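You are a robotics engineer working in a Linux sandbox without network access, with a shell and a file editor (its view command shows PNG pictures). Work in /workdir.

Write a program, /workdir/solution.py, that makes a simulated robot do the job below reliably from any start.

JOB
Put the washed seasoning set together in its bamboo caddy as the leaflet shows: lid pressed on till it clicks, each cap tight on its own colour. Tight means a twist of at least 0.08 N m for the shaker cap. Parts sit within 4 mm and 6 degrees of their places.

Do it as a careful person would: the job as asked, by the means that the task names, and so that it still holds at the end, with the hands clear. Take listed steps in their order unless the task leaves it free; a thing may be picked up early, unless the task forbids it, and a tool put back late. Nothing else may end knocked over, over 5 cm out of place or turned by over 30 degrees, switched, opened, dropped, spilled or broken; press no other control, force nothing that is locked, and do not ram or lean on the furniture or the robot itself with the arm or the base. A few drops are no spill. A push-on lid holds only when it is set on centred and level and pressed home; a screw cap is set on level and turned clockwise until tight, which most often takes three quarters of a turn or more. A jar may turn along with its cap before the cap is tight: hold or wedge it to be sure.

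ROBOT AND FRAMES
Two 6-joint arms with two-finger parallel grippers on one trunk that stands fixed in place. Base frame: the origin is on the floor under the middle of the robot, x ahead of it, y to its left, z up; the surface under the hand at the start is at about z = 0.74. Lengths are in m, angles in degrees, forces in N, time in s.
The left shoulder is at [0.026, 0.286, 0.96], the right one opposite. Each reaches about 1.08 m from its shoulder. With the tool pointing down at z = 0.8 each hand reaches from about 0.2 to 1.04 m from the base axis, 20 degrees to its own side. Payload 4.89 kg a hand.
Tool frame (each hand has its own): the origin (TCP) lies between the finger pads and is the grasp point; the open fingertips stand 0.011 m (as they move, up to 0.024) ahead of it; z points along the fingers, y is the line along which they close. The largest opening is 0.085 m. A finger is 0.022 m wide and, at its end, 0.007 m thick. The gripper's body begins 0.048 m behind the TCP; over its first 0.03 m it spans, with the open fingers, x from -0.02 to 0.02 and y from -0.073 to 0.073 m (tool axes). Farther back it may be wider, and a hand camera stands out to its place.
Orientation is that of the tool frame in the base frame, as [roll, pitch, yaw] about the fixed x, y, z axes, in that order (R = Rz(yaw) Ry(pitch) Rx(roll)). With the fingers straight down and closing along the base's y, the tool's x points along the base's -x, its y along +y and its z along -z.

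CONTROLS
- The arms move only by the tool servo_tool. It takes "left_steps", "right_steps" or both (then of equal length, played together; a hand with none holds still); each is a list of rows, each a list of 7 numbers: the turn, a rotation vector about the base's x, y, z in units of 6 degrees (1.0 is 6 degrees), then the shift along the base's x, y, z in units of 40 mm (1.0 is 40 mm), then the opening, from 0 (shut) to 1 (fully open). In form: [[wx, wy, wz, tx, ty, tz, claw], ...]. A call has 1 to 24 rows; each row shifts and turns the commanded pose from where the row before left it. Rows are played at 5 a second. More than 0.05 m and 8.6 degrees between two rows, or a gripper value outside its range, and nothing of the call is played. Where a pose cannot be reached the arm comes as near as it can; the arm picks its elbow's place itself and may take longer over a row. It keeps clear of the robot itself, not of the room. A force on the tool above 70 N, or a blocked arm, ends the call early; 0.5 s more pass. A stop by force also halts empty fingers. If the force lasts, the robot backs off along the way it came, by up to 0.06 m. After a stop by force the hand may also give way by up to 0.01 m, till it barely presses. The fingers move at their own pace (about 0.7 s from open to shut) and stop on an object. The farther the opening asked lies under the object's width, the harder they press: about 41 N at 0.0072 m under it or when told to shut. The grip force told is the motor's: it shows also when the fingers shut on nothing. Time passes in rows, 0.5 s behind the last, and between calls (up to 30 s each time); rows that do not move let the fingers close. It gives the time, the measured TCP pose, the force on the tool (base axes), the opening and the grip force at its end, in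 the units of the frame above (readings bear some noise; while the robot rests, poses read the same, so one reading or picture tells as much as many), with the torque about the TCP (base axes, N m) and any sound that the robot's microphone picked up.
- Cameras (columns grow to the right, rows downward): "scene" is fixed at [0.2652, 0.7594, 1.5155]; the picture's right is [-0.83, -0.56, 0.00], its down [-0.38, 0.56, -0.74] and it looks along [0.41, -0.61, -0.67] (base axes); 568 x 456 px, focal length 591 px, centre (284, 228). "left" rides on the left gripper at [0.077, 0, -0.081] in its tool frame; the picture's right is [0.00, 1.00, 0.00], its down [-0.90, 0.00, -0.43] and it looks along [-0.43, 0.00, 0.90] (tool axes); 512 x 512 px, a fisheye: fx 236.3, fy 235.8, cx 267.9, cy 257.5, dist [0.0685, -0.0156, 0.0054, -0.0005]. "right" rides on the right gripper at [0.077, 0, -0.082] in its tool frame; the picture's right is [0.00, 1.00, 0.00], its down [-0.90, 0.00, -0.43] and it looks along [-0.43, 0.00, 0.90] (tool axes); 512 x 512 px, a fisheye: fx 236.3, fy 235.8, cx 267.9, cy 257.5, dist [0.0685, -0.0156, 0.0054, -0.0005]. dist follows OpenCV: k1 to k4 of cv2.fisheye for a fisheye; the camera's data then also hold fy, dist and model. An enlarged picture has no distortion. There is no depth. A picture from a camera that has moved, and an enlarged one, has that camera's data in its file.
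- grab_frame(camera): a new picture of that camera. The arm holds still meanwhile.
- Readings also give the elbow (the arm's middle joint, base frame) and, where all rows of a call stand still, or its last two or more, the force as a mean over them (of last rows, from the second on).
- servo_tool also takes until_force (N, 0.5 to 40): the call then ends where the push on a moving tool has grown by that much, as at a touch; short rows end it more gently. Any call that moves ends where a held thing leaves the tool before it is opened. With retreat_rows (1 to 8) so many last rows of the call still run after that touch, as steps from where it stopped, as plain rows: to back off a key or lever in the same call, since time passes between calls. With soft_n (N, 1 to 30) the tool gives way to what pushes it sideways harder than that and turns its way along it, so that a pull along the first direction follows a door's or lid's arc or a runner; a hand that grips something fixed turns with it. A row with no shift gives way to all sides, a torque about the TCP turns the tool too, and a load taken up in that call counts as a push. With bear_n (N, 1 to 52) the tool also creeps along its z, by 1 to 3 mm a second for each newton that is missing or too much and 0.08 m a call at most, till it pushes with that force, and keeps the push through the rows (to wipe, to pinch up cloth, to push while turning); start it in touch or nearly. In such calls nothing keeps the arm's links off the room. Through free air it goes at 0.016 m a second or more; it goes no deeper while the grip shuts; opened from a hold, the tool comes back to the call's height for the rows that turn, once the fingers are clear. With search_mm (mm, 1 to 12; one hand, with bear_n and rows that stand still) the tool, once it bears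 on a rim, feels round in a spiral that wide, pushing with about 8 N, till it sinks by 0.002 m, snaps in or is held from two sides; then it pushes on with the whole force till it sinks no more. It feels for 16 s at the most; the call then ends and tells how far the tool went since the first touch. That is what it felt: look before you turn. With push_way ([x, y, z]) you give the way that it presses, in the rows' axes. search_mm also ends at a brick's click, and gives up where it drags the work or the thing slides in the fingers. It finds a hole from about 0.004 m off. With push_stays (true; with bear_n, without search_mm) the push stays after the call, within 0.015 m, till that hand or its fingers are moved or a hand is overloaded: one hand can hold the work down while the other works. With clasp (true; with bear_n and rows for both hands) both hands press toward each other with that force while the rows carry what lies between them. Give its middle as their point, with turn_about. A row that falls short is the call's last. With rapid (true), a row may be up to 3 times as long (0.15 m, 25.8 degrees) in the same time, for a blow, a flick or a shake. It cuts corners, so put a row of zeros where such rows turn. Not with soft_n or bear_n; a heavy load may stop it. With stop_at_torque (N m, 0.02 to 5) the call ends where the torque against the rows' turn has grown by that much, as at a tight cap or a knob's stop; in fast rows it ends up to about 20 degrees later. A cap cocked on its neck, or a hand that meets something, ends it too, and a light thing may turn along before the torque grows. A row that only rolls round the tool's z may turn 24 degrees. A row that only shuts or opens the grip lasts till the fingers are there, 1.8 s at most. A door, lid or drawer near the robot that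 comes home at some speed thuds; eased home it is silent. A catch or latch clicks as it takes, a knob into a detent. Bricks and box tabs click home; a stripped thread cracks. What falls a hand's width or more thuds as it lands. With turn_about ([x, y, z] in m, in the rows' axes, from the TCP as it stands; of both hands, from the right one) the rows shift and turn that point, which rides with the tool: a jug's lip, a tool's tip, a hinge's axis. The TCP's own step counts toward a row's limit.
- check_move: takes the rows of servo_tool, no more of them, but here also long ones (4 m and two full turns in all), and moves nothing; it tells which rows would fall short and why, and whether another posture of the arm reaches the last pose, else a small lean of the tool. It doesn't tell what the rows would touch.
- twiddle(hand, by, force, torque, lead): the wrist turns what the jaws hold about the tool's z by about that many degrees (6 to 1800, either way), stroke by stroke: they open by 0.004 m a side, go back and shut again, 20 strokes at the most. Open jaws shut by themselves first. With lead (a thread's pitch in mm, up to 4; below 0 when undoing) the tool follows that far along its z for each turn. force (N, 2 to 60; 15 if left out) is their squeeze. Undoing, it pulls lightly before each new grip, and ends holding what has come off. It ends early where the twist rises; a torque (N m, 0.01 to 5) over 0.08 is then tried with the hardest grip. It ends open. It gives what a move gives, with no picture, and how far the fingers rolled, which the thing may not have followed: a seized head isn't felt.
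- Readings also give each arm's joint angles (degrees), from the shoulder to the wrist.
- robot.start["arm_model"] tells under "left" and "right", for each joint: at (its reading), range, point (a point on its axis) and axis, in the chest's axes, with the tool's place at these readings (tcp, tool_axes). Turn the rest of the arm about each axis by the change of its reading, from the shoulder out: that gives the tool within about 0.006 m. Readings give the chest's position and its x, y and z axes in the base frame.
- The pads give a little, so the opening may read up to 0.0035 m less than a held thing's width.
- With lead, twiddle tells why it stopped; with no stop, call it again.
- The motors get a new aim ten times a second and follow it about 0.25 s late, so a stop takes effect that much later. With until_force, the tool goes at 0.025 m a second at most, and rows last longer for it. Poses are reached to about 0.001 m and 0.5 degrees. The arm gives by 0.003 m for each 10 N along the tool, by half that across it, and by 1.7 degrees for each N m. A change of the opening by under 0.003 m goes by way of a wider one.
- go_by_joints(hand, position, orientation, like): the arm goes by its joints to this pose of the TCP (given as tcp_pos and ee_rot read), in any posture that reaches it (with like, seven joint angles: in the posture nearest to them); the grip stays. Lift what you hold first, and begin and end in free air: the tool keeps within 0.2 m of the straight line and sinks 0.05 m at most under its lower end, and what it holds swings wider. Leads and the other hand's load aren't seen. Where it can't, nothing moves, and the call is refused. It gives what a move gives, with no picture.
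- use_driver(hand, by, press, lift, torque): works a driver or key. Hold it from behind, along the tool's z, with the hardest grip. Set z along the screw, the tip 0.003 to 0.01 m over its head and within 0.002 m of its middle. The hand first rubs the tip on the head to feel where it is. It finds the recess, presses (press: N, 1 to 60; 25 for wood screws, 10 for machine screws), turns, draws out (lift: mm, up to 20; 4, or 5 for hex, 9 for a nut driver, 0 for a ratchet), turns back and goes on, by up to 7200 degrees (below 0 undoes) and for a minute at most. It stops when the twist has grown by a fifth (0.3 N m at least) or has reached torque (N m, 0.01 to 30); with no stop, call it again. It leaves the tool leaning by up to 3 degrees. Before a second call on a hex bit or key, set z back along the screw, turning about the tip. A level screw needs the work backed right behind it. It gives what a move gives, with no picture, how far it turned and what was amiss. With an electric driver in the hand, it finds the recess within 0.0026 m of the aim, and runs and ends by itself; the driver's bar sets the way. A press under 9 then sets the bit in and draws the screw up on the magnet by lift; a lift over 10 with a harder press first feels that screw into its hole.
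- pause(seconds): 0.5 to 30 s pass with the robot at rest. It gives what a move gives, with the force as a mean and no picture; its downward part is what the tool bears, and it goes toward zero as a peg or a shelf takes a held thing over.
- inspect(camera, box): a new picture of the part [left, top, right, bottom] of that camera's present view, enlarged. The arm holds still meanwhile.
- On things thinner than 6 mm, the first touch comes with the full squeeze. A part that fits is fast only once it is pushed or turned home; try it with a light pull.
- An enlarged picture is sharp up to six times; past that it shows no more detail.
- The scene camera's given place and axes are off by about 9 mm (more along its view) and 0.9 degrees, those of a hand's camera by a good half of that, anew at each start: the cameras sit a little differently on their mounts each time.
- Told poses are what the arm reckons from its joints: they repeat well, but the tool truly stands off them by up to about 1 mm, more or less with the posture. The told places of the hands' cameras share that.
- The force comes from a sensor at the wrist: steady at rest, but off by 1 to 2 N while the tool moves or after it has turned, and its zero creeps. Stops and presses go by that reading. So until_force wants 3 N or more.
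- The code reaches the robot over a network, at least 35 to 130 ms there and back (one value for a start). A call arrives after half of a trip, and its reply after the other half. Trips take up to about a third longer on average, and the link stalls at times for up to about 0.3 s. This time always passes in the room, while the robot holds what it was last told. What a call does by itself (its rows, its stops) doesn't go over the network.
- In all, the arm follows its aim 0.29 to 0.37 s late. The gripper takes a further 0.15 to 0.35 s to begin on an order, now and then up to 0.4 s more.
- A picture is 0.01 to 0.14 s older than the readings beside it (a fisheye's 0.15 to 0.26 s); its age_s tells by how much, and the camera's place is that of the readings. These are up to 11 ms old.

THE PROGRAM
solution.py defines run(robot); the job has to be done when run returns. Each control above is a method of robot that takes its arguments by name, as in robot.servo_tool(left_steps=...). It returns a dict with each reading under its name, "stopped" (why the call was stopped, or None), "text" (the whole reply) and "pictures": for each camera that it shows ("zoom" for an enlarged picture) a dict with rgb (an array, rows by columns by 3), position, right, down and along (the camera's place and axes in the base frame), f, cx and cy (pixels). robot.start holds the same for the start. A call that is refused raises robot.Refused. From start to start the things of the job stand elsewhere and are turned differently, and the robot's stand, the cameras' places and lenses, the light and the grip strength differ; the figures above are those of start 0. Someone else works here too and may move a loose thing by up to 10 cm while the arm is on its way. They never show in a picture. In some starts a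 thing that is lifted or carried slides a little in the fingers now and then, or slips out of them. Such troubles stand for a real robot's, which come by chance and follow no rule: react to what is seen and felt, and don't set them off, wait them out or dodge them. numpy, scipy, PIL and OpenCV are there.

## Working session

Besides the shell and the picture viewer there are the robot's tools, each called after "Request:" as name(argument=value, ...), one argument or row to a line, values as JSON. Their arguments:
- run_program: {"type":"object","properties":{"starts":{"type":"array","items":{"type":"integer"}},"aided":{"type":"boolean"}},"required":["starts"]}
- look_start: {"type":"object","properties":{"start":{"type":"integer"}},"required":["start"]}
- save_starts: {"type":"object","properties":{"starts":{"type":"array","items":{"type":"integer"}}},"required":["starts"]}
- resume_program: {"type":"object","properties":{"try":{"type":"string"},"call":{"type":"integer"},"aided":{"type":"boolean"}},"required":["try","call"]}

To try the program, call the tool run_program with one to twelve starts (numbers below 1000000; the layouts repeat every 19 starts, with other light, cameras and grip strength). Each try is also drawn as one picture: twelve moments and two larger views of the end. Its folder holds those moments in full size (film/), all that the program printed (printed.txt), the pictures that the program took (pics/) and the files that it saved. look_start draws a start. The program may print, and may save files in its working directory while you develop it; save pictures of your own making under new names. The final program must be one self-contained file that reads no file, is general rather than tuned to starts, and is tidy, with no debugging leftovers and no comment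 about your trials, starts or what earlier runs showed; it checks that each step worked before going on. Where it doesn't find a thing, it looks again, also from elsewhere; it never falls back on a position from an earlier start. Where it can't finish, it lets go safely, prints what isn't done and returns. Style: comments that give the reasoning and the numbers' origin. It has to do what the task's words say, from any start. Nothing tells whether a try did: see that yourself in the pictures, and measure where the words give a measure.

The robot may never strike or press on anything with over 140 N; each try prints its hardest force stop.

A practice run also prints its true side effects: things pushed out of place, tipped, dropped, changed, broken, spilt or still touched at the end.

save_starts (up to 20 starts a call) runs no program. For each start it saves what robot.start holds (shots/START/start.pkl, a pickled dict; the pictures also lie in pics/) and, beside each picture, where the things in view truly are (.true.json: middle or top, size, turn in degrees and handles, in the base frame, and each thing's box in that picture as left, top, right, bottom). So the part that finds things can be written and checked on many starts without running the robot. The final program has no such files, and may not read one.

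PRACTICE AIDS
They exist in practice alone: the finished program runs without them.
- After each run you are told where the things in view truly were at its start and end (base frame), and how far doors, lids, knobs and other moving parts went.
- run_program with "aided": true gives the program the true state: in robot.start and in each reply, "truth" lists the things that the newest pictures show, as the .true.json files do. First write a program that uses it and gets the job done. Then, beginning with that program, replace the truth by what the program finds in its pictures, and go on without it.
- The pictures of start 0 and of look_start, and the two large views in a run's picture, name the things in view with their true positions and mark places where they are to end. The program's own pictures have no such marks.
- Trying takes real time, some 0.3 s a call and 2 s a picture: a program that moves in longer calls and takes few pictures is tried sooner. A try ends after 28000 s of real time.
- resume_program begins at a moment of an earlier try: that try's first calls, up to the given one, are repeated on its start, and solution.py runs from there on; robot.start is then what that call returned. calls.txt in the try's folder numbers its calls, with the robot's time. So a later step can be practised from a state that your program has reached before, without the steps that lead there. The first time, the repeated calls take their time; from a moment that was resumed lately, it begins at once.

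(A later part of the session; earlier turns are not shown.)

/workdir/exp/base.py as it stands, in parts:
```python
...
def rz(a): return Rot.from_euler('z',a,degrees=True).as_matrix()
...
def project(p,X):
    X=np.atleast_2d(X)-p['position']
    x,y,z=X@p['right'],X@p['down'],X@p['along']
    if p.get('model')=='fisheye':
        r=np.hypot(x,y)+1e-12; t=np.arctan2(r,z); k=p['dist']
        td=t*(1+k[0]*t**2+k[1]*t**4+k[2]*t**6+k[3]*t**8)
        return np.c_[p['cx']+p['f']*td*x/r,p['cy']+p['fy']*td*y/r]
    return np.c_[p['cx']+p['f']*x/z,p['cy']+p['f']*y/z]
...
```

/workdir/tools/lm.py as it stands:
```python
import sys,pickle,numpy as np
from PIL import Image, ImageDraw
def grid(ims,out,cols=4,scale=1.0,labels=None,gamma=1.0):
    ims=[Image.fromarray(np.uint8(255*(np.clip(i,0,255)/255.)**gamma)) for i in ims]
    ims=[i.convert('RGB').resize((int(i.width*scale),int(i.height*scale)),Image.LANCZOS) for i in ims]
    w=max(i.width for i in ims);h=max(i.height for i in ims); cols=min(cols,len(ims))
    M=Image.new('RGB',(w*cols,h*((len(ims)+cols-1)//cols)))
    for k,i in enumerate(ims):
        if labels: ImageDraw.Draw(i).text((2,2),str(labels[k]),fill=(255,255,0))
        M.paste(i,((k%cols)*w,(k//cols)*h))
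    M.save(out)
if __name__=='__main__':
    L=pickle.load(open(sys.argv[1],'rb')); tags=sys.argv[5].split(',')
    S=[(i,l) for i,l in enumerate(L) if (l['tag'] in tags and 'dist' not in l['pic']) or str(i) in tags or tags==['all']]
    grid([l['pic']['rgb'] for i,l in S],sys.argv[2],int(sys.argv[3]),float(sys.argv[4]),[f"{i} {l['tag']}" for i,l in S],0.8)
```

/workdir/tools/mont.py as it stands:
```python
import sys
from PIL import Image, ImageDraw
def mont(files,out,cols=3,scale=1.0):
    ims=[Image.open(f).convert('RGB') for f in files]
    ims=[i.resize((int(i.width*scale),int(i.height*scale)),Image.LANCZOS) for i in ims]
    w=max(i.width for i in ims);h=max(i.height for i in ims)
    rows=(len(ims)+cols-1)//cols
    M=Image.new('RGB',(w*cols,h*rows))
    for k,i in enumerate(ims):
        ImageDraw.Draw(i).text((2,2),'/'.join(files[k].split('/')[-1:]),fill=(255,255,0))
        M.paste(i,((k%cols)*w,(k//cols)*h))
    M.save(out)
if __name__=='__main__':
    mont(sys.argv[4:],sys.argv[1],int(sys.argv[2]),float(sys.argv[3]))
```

View /workdir/v/a.png

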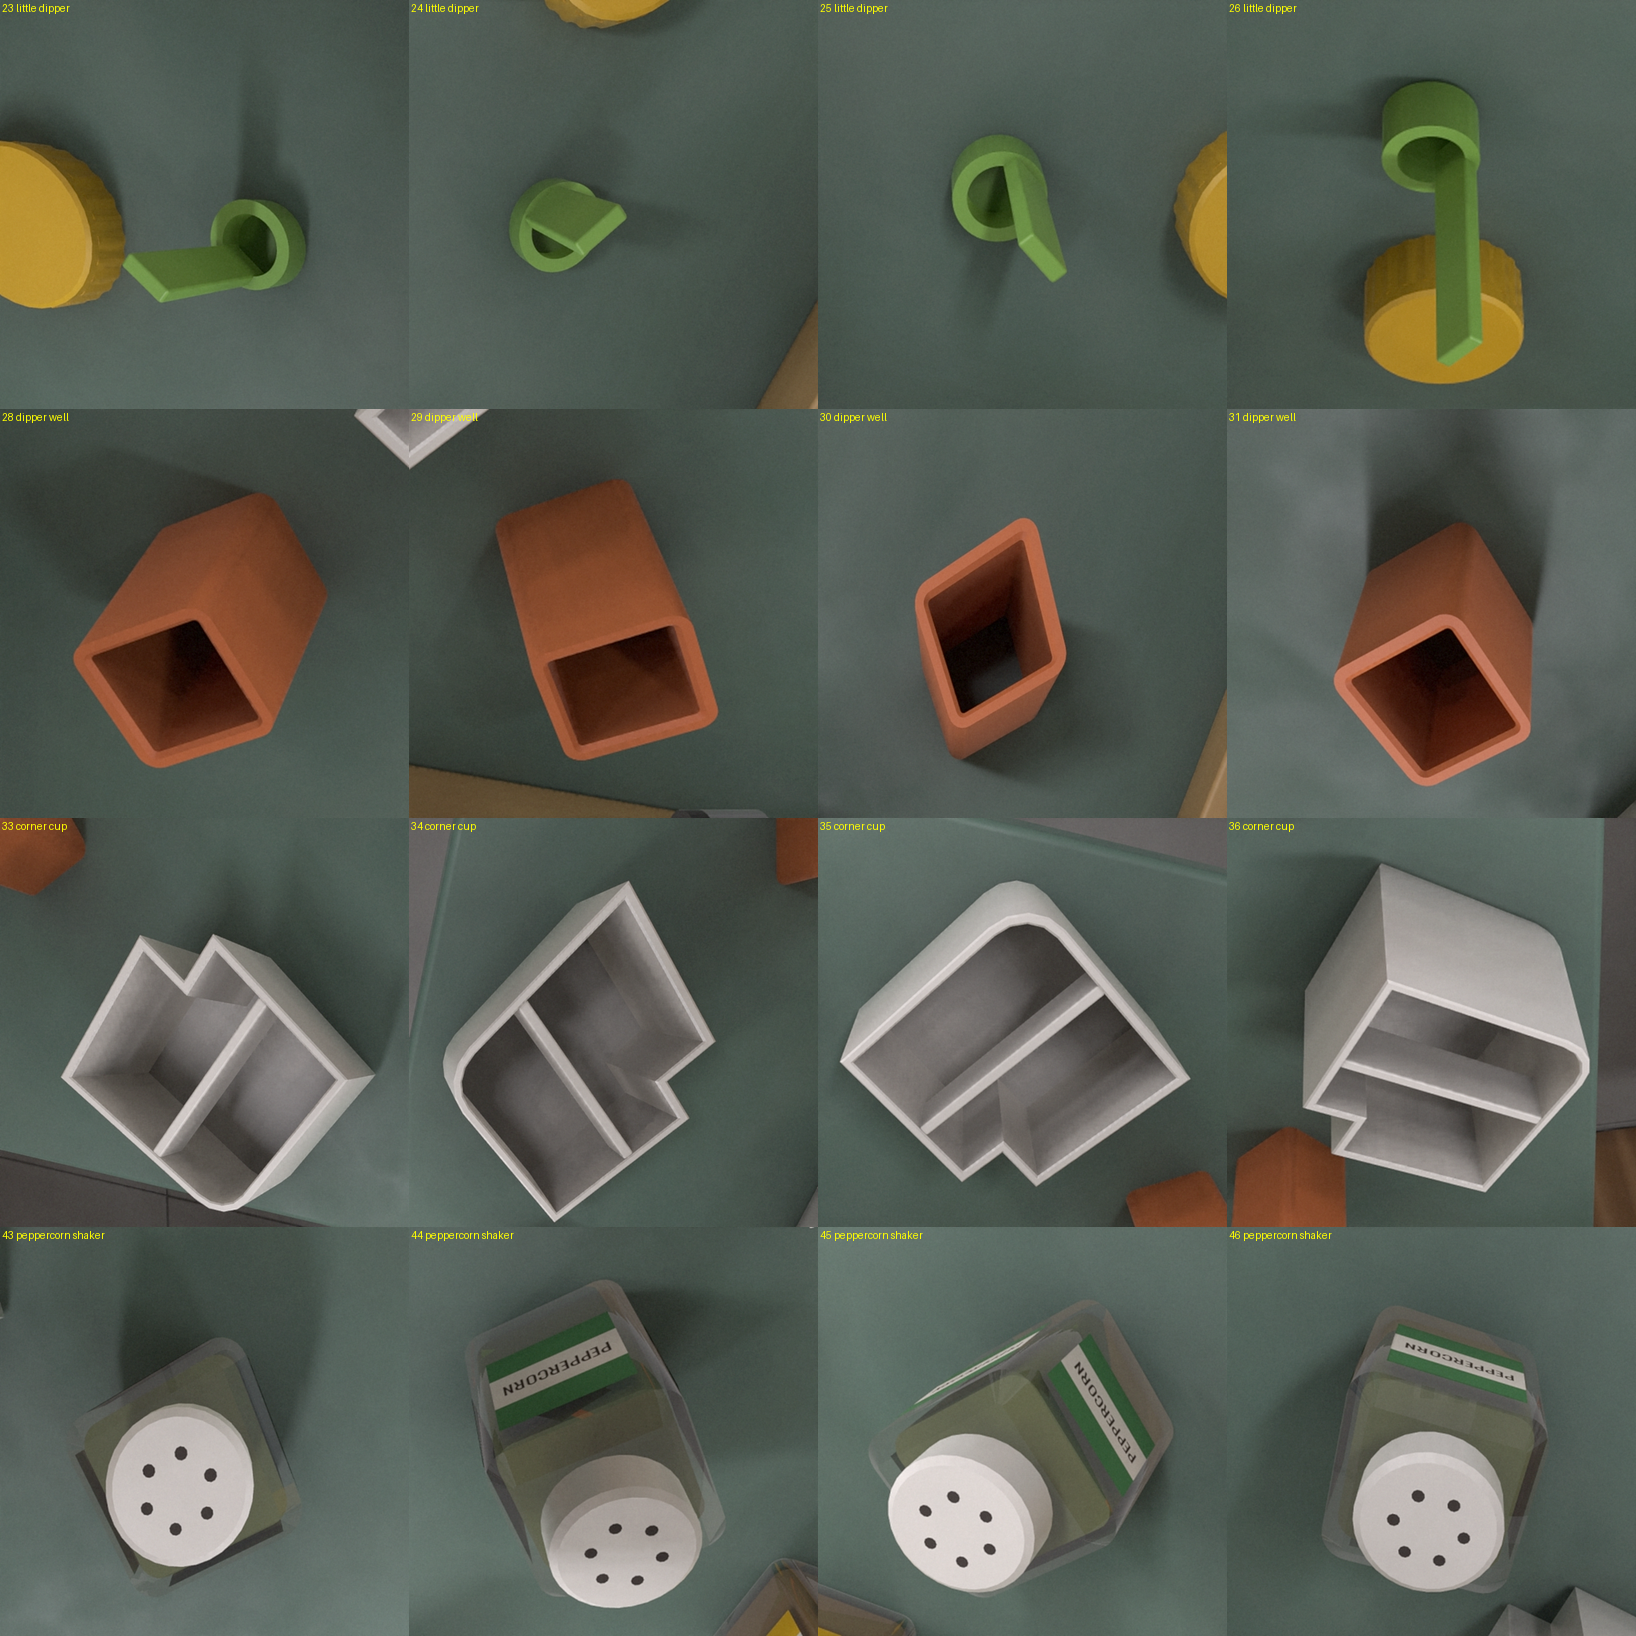

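View /workdir/v/b.png

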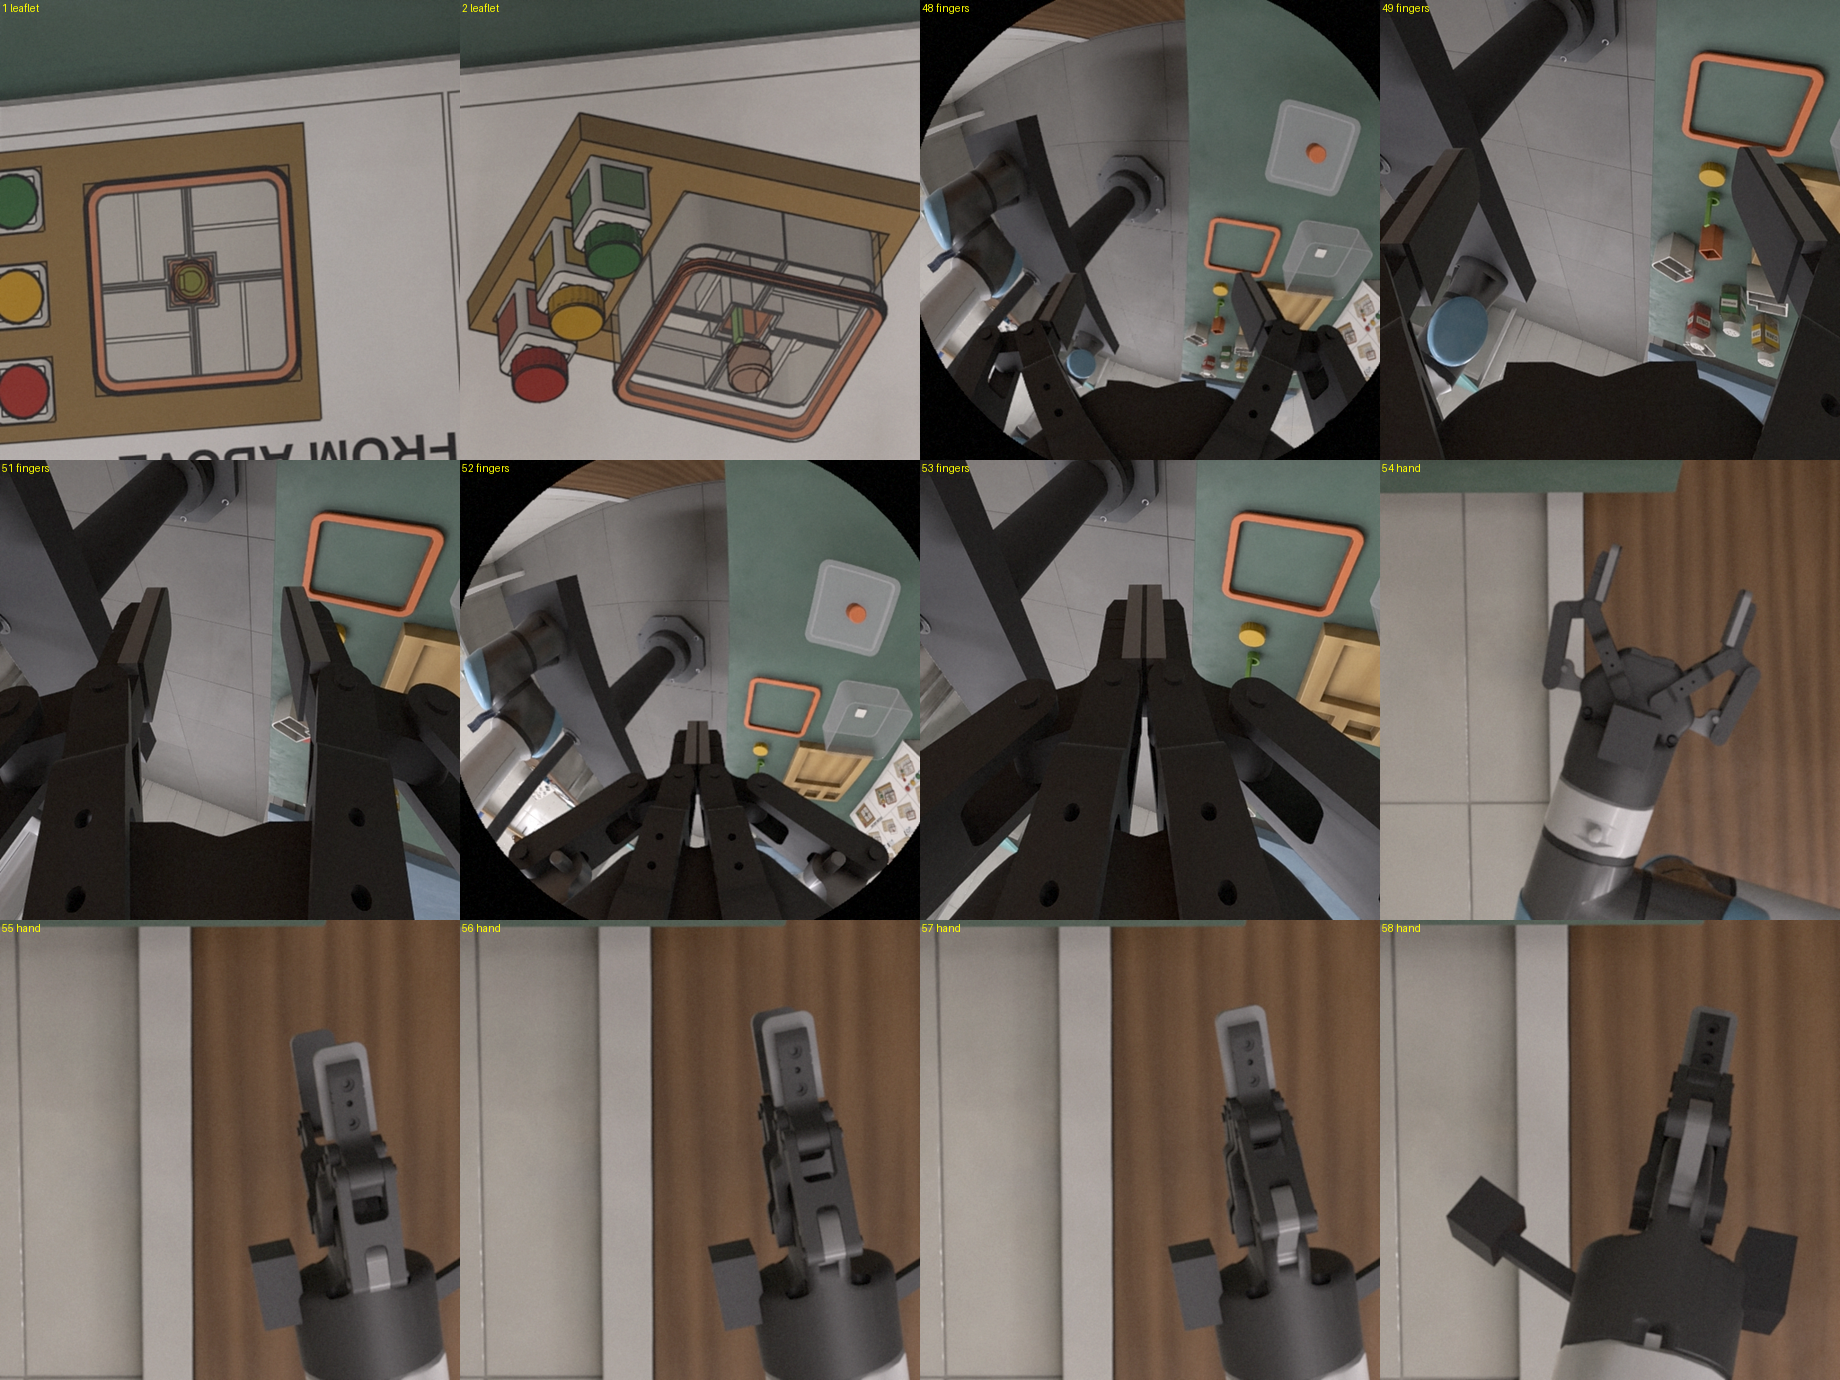

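```bash
cd /workdir; python3 - <<'EOF'
import pickle
L=pickle.load(open('runs/005_start0/log.pkl','rb'))
for i,l in enumerate(L[:24]):
    s=l['st']; print(i,l['tag'],s['t'],s['left_tcp_pos'],s['left_ee_rot'],s['left_joint angles'],l['text'][:10], [k for k in s['text'].split('\n') if not k.startswith(('left_','right_','t:','chest','left joints'))])
EOF
```

```text
0 leaflet 4.5 [0.9015, -0.0, 0.9512] [179.9, 34.4, 179.8] [21.4, 54.9, 0.0, 50.9, 138.4, 101.9, 17.8] taken []
1 leaflet 4.5 [0.9015, -0.0, 0.9512] [179.9, 34.4, 179.8] [21.4, 54.9, 0.0, 50.9, 138.4, 101.9, 17.8] 5.81 times []
2 leaflet 4.5 [0.9015, -0.0, 0.9512] [179.9, 34.4, 179.8] [21.4, 54.9, 0.0, 50.9, 138.4, 101.9, 17.8] 5.85 times []
3 bamboo caddy 11.8 [0.7913, 0.0482, 0.9615] [179.9, 0.3, 45.0] [17.5, 48.7, 0.0, 46.7, 95.3, 89.7, -117.6] 1.79 times []
4 bamboo caddy 15.0 [0.7608, 0.0755, 0.9549] [180.0, 7.5, 135.0] [15.1, 38.3, 0.0, 68.0, 112.8, 86.2, -29.7] 1.83 times []
5 bamboo caddy 18.3 [0.8434, 0.101, 0.9719] [179.9, 0.1, -135.0] [13.1, 53.9, 0.0, 35.6, 89.5, 90.2, 58.1] 1.50 times []
6 bamboo caddy 20.0 [0.8501, 0.0618, 0.9687] [176.4, 6.2, -108.2] [17.3, 69.8, 0.0, 4.1, 70.4, 96.2, 89.4] 1.52 times ['left hand out of reach, approached as far as the arm can: row 4 (row 4: joint 3 at its end (1 is at the shoulder); short by 0.005 m and 3.0 degrees)']
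7 bamboo caddy 20.0 [0.8501, 0.0618, 0.9687] [176.4, 6.2, -108.2] [17.3, 69.8, 0.0, 4.1, 70.4, 96.2, 89.4] taken ['left hand out of reach, approached as far as the arm can: row 4 (row 4: joint 3 at its end (1 is at the shoulder); short by 0.005 m and 3.0 degrees)']
8 seal frame 23.2 [0.6016, 0.3571, 0.9243] [-163.6, -4.0, -107.9] [-13.0, 8.2, 0.0, 120.7, 141.1, 78.3, 60.9] 2.12 times []
9 seal frame 26.4 [0.5905, 0.3338, 0.9201] [-170.5, -0.4, 162.4] [-9.1, 13.2, 0.0, 108.6, 117.2, 81.7, -27.0] 2.77 times []
10 seal frame 29.7 [0.6617, 0.2966, 0.9327] [-163.5, -3.9, 72.1] [2.2, 28.9, 0.0, 82.3, 96.3, 98.0, -104.1] 2.77 times []
11 seal frame 32.3 [0.6658, 0.3731, 0.9309] [-175.6, 6.7, 11.5] [-6.8, 23.8, 0.0, 91.2, 108.0, 93.8, -175.3] 2.55 times ['left hand out of reach, approached as far as the arm can: row 9 (row 9: joint 6 at its end (1 is at the shoulder); short by 0.009 m and 7.0 degrees)']
12 seal frame 32.3 [0.6658, 0.3731, 0.9309] [-175.6, 6.7, 11.5] [-6.8, 23.8, 0.0, 91.2, 108.0, 93.8, -175.3] taken ['left hand out of reach, approached as far as the arm can: row 9 (row 9: joint 6 at its end (1 is at the shoulder); short by 0.009 m and 7.0 degrees)']
13 tub lid 33.5 [0.6699, 0.3926, 0.9322] [-173.5, 4.2, 12.4] [-7.6, 23.3, 0.0, 92.5, 111.0, 96.1, -175.3] 1.82 times ['left hand out of reach, approached as far as the arm can: row 1 (row 1: joint 6 at its end (1 is at the shoulder); short by 0.012 m and 1.0 degrees)']
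14 tub lid 36.7 [0.6586, 0.4162, 0.9277] [-177.9, 10.5, 101.7] [-16.8, 19.5, 0.0, 99.5, 115.9, 79.7, -95.6] 1.56 times []
15 tub lid 40.0 [0.7294, 0.4532, 0.9403] [-173.6, 4.2, -167.8] [-16.8, 25.4, 0.0, 90.4, 119.4, 83.3, -4.6] 2.31 times []
16 tub lid 43.2 [0.7357, 0.3392, 0.9378] [173.6, 23.1, -80.9] [2.8, 36.7, 0.0, 71.3, 96.3, 111.0, 105.5] 3.15 times []
17 tub lid 43.2 [0.7357, 0.3392, 0.9378] [173.6, 23.1, -80.9] [2.8, 36.7, 0.0, 71.3, 96.3, 111.0, 105.5] taken []
18 clear tub 45.0 [0.7519, 0.2039, 0.9515] [-173.6, 4.7, -77.6] [8.9, 32.9, 0.0, 77.0, 114.2, 96.6, 110.8] 2.61 times []
19 clear tub 48.2 [0.7411, 0.1816, 0.9467] [-177.7, 10.7, -168.5] [9.2, 29.7, 0.0, 85.0, 125.5, 91.6, 20.3] 2.47 times []
20 clear tub 51.4 [0.8121, 0.1439, 0.9598] [-173.5, 4.3, 102.4] [8.6, 47.6, 0.0, 48.0, 91.1, 83.7, -69.5] 0.86 times []
21 clear tub 54.7 [0.8181, 0.2581, 0.9578] [173.3, 22.8, 9.1] [-1.0, 57.8, 0.0, 27.9, 64.0, 80.3, -172.4] 1.83 times []
22 clear tub 54.7 [0.8181, 0.2581, 0.9578] [173.3, 22.8, 9.1] [-1.0, 57.8, 0.0, 27.9, 64.0, 80.3, -172.4] taken []
23 little dipper 57.6 [0.5535, -0.0348, 0.9063] [-173.6, 4.3, 12.4] [31.7, 33.1, 0.0, 80.4, 105.9, 91.6, -136.0] 4.40 times []
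```

```bash
cd /workdir; python3 - <<'EOF'
import pickle,json,numpy as np
for s in range(19):
    d=pickle.load(open(f'shots/{s}/start.pkl','rb'))
    m=d['arm_model']; bl=np.array(m['left']['point'][0][:2]); br=np.array(m['right']['point'][0][:2])
    T={}
    for c in ('scene','left','right'):
        for t in json.load(open(f'/workdir/shots/{s}/pics/000_{c}.true.json'))['things']:
            T[(t['name'],tuple(t['centre']))]=t
    out=[]
    for (n,c) in T:
        c=np.array(c[:2]); dl,dr=np.linalg.norm(c-bl),np.linalg.norm(c-br)
        if min(dl,dr)>0.89 and n!='bamboo caddy': out.append(f"{n.split()[-1]} {dl:.2f}/{dr:.3f}")
        if n=='bamboo caddy':
            out.insert(0,'CADDY '+str(c)+' tub %.2f/%.2f'%tuple(np.linalg.norm(c+[0,0.033]-b) for b in (bl,br))+' far pocket %.3f/%.3f'%tuple(np.linalg.norm(c+[0.064,-0.085]-b) for b in (bl,br)))
    print(s,bl,br,'; '.join(out))
EOF
```

```text
0 [0.06 0.42] [ 0.06 -0.42] CADDY [0.79  0.047] tub 0.81/0.88 far pocket 0.917/0.881; cup 1.14/0.901
1 [0.06 0.42] [ 0.06 -0.42] CADDY [0.84  0.097] tub 0.83/0.95 far pocket 0.937/0.948; cup 1.01/0.924; cup 1.17/1.011
2 [0.06 0.42] [ 0.06 -0.42] CADDY [ 0.84  -0.003] tub 0.87/0.90 far pocket 0.985/0.907; shaker 1.23/0.894; cap 1.13/0.912
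3 [0.06 0.42] [ 0.06 -0.42] CADDY [0.84  0.047] tub 0.85/0.93 far pocket 0.960/0.926; tub 0.90/1.144; cup 1.12/0.944
4 [0.06 0.42] [ 0.06 -0.42] CADDY [ 0.79  -0.053] tub 0.85/0.83 far pocket 0.970/0.843; cup 1.18/0.890
5 [0.06 0.42] [ 0.06 -0.42] CADDY [0.79  0.147] tub 0.77/0.94 far pocket 0.871/0.929; shaker 0.99/0.933
6 [0.06 0.42] [ 0.06 -0.42] CADDY [0.79  0.147] tub 0.77/0.94 far pocket 0.871/0.929; cup 0.98/0.935; cup 1.09/0.931
7 [0.06 0.42] [ 0.06 -0.42] CADDY [ 0.79  -0.053] tub 0.85/0.83 far pocket 0.970/0.843
8 [0.06 0.42] [ 0.06 -0.42] tub 0.92/1.179; cup 1.17/0.963; shaker 1.28/0.964; cap 1.04/0.910
9 [0.06 0.42] [ 0.06 -0.42] CADDY [0.79  0.047] tub 0.81/0.88 far pocket 0.917/0.881; dipper 0.95/0.986; shaker 1.16/0.899; cap 1.06/0.903
10 [0.06 0.42] [ 0.06 -0.42] CADDY [0.79  0.147] tub 0.77/0.94 far pocket 0.871/0.929; well 0.96/0.973; cup 1.00/0.937
11 [0.06 0.42] [ 0.06 -0.42] CADDY [0.79  0.097] tub 0.79/0.91 far pocket 0.893/0.904; shaker 1.13/0.978
12 [0.06 0.42] [ 0.06 -0.42] CADDY [0.84  0.047] tub 0.85/0.93 far pocket 0.960/0.926; cup 1.04/0.897
13 [0.06 0.42] [ 0.06 -0.42] CADDY [0.79  0.047] tub 0.81/0.88 far pocket 0.917/0.881
14 [0.06 0.42] [ 0.06 -0.42] CADDY [0.79  0.147] tub 0.77/0.94 far pocket 0.871/0.929; cup 1.06/0.929
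15 [0.06 0.42] [ 0.06 -0.42] CADDY [0.89  0.097] tub 0.88/1.00 far pocket 0.983/0.993; dipper 1.09/1.050; shaker 1.19/0.950; cap 0.97/0.909
16 [0.06 0.42] [ 0.06 -0.42] cup 1.07/0.949
17 [0.06 0.42] [ 0.06 -0.42] CADDY [0.79  0.047] tub 0.81/0.88 far pocket 0.917/0.881; dipper 0.92/1.028
18 [0.06 0.42] [ 0.06 -0.42] CADDY [0.84  0.097] tub 0.83/0.95 far pocket 0.937/0.948; cup 1.02/0.910; cup 1.22/0.981
```

```bash
cd /workdir
python3 - <<'EOF'
import pickle,numpy as np,cv2,sys
sys.path[:0]=['exp','tools']
from base import *; from lm import grid
L=pickle.load(open('runs/005_start0/log.pkl','rb'))
T=L[3]['truth']
def tr(n,i=0): return [t for t in L[0]['st']['truth']+T if t['name']==n][i]
import json
T=json.load(open('shots/0/pics/000_scene.true.json'))['things']
def tr(n,i=0): return [t for t in T if t['name']==n][i]
ims=[];lab=[]
for i,n,z,half in((3,'bamboo caddy',.024,.13),(9,'seal frame',.01,.08),(15,'tub lid',.01,.08),(33,'corner cup',.05,.04),(24,'little dipper',.06,.02),(44,'peppercorn shaker',.081,.03)):
    t=tr(n); p=L[i]['pic']; g=np.linspace(-half,half,520); u,v=np.meshgrid(g,-g)
    X=np.c_[u.ravel(),v.ravel(),0*u.ravel()]@rz(t['yaw']).T+[*t['centre'][:2],0.74+z]
    uv=project(p,X).astype('f4').reshape(520,520,2); im=cv2.remap(p['rgb'],uv[...,0],uv[...,1],1)
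    for k in np.arange(-13,14)*0.01:
        q=int(round((k+half)/2/half*519))
        if 0<=q<520: im[q,::4]=255 if abs(k)<1e-6 else 140; im[::4,q]=255 if abs(k)<1e-6 else 140
    ims.append(im);lab.append(n)
grid(ims,'v/a.png',3,1,lab,0.8)
EOF
```

```text
(no output)
```

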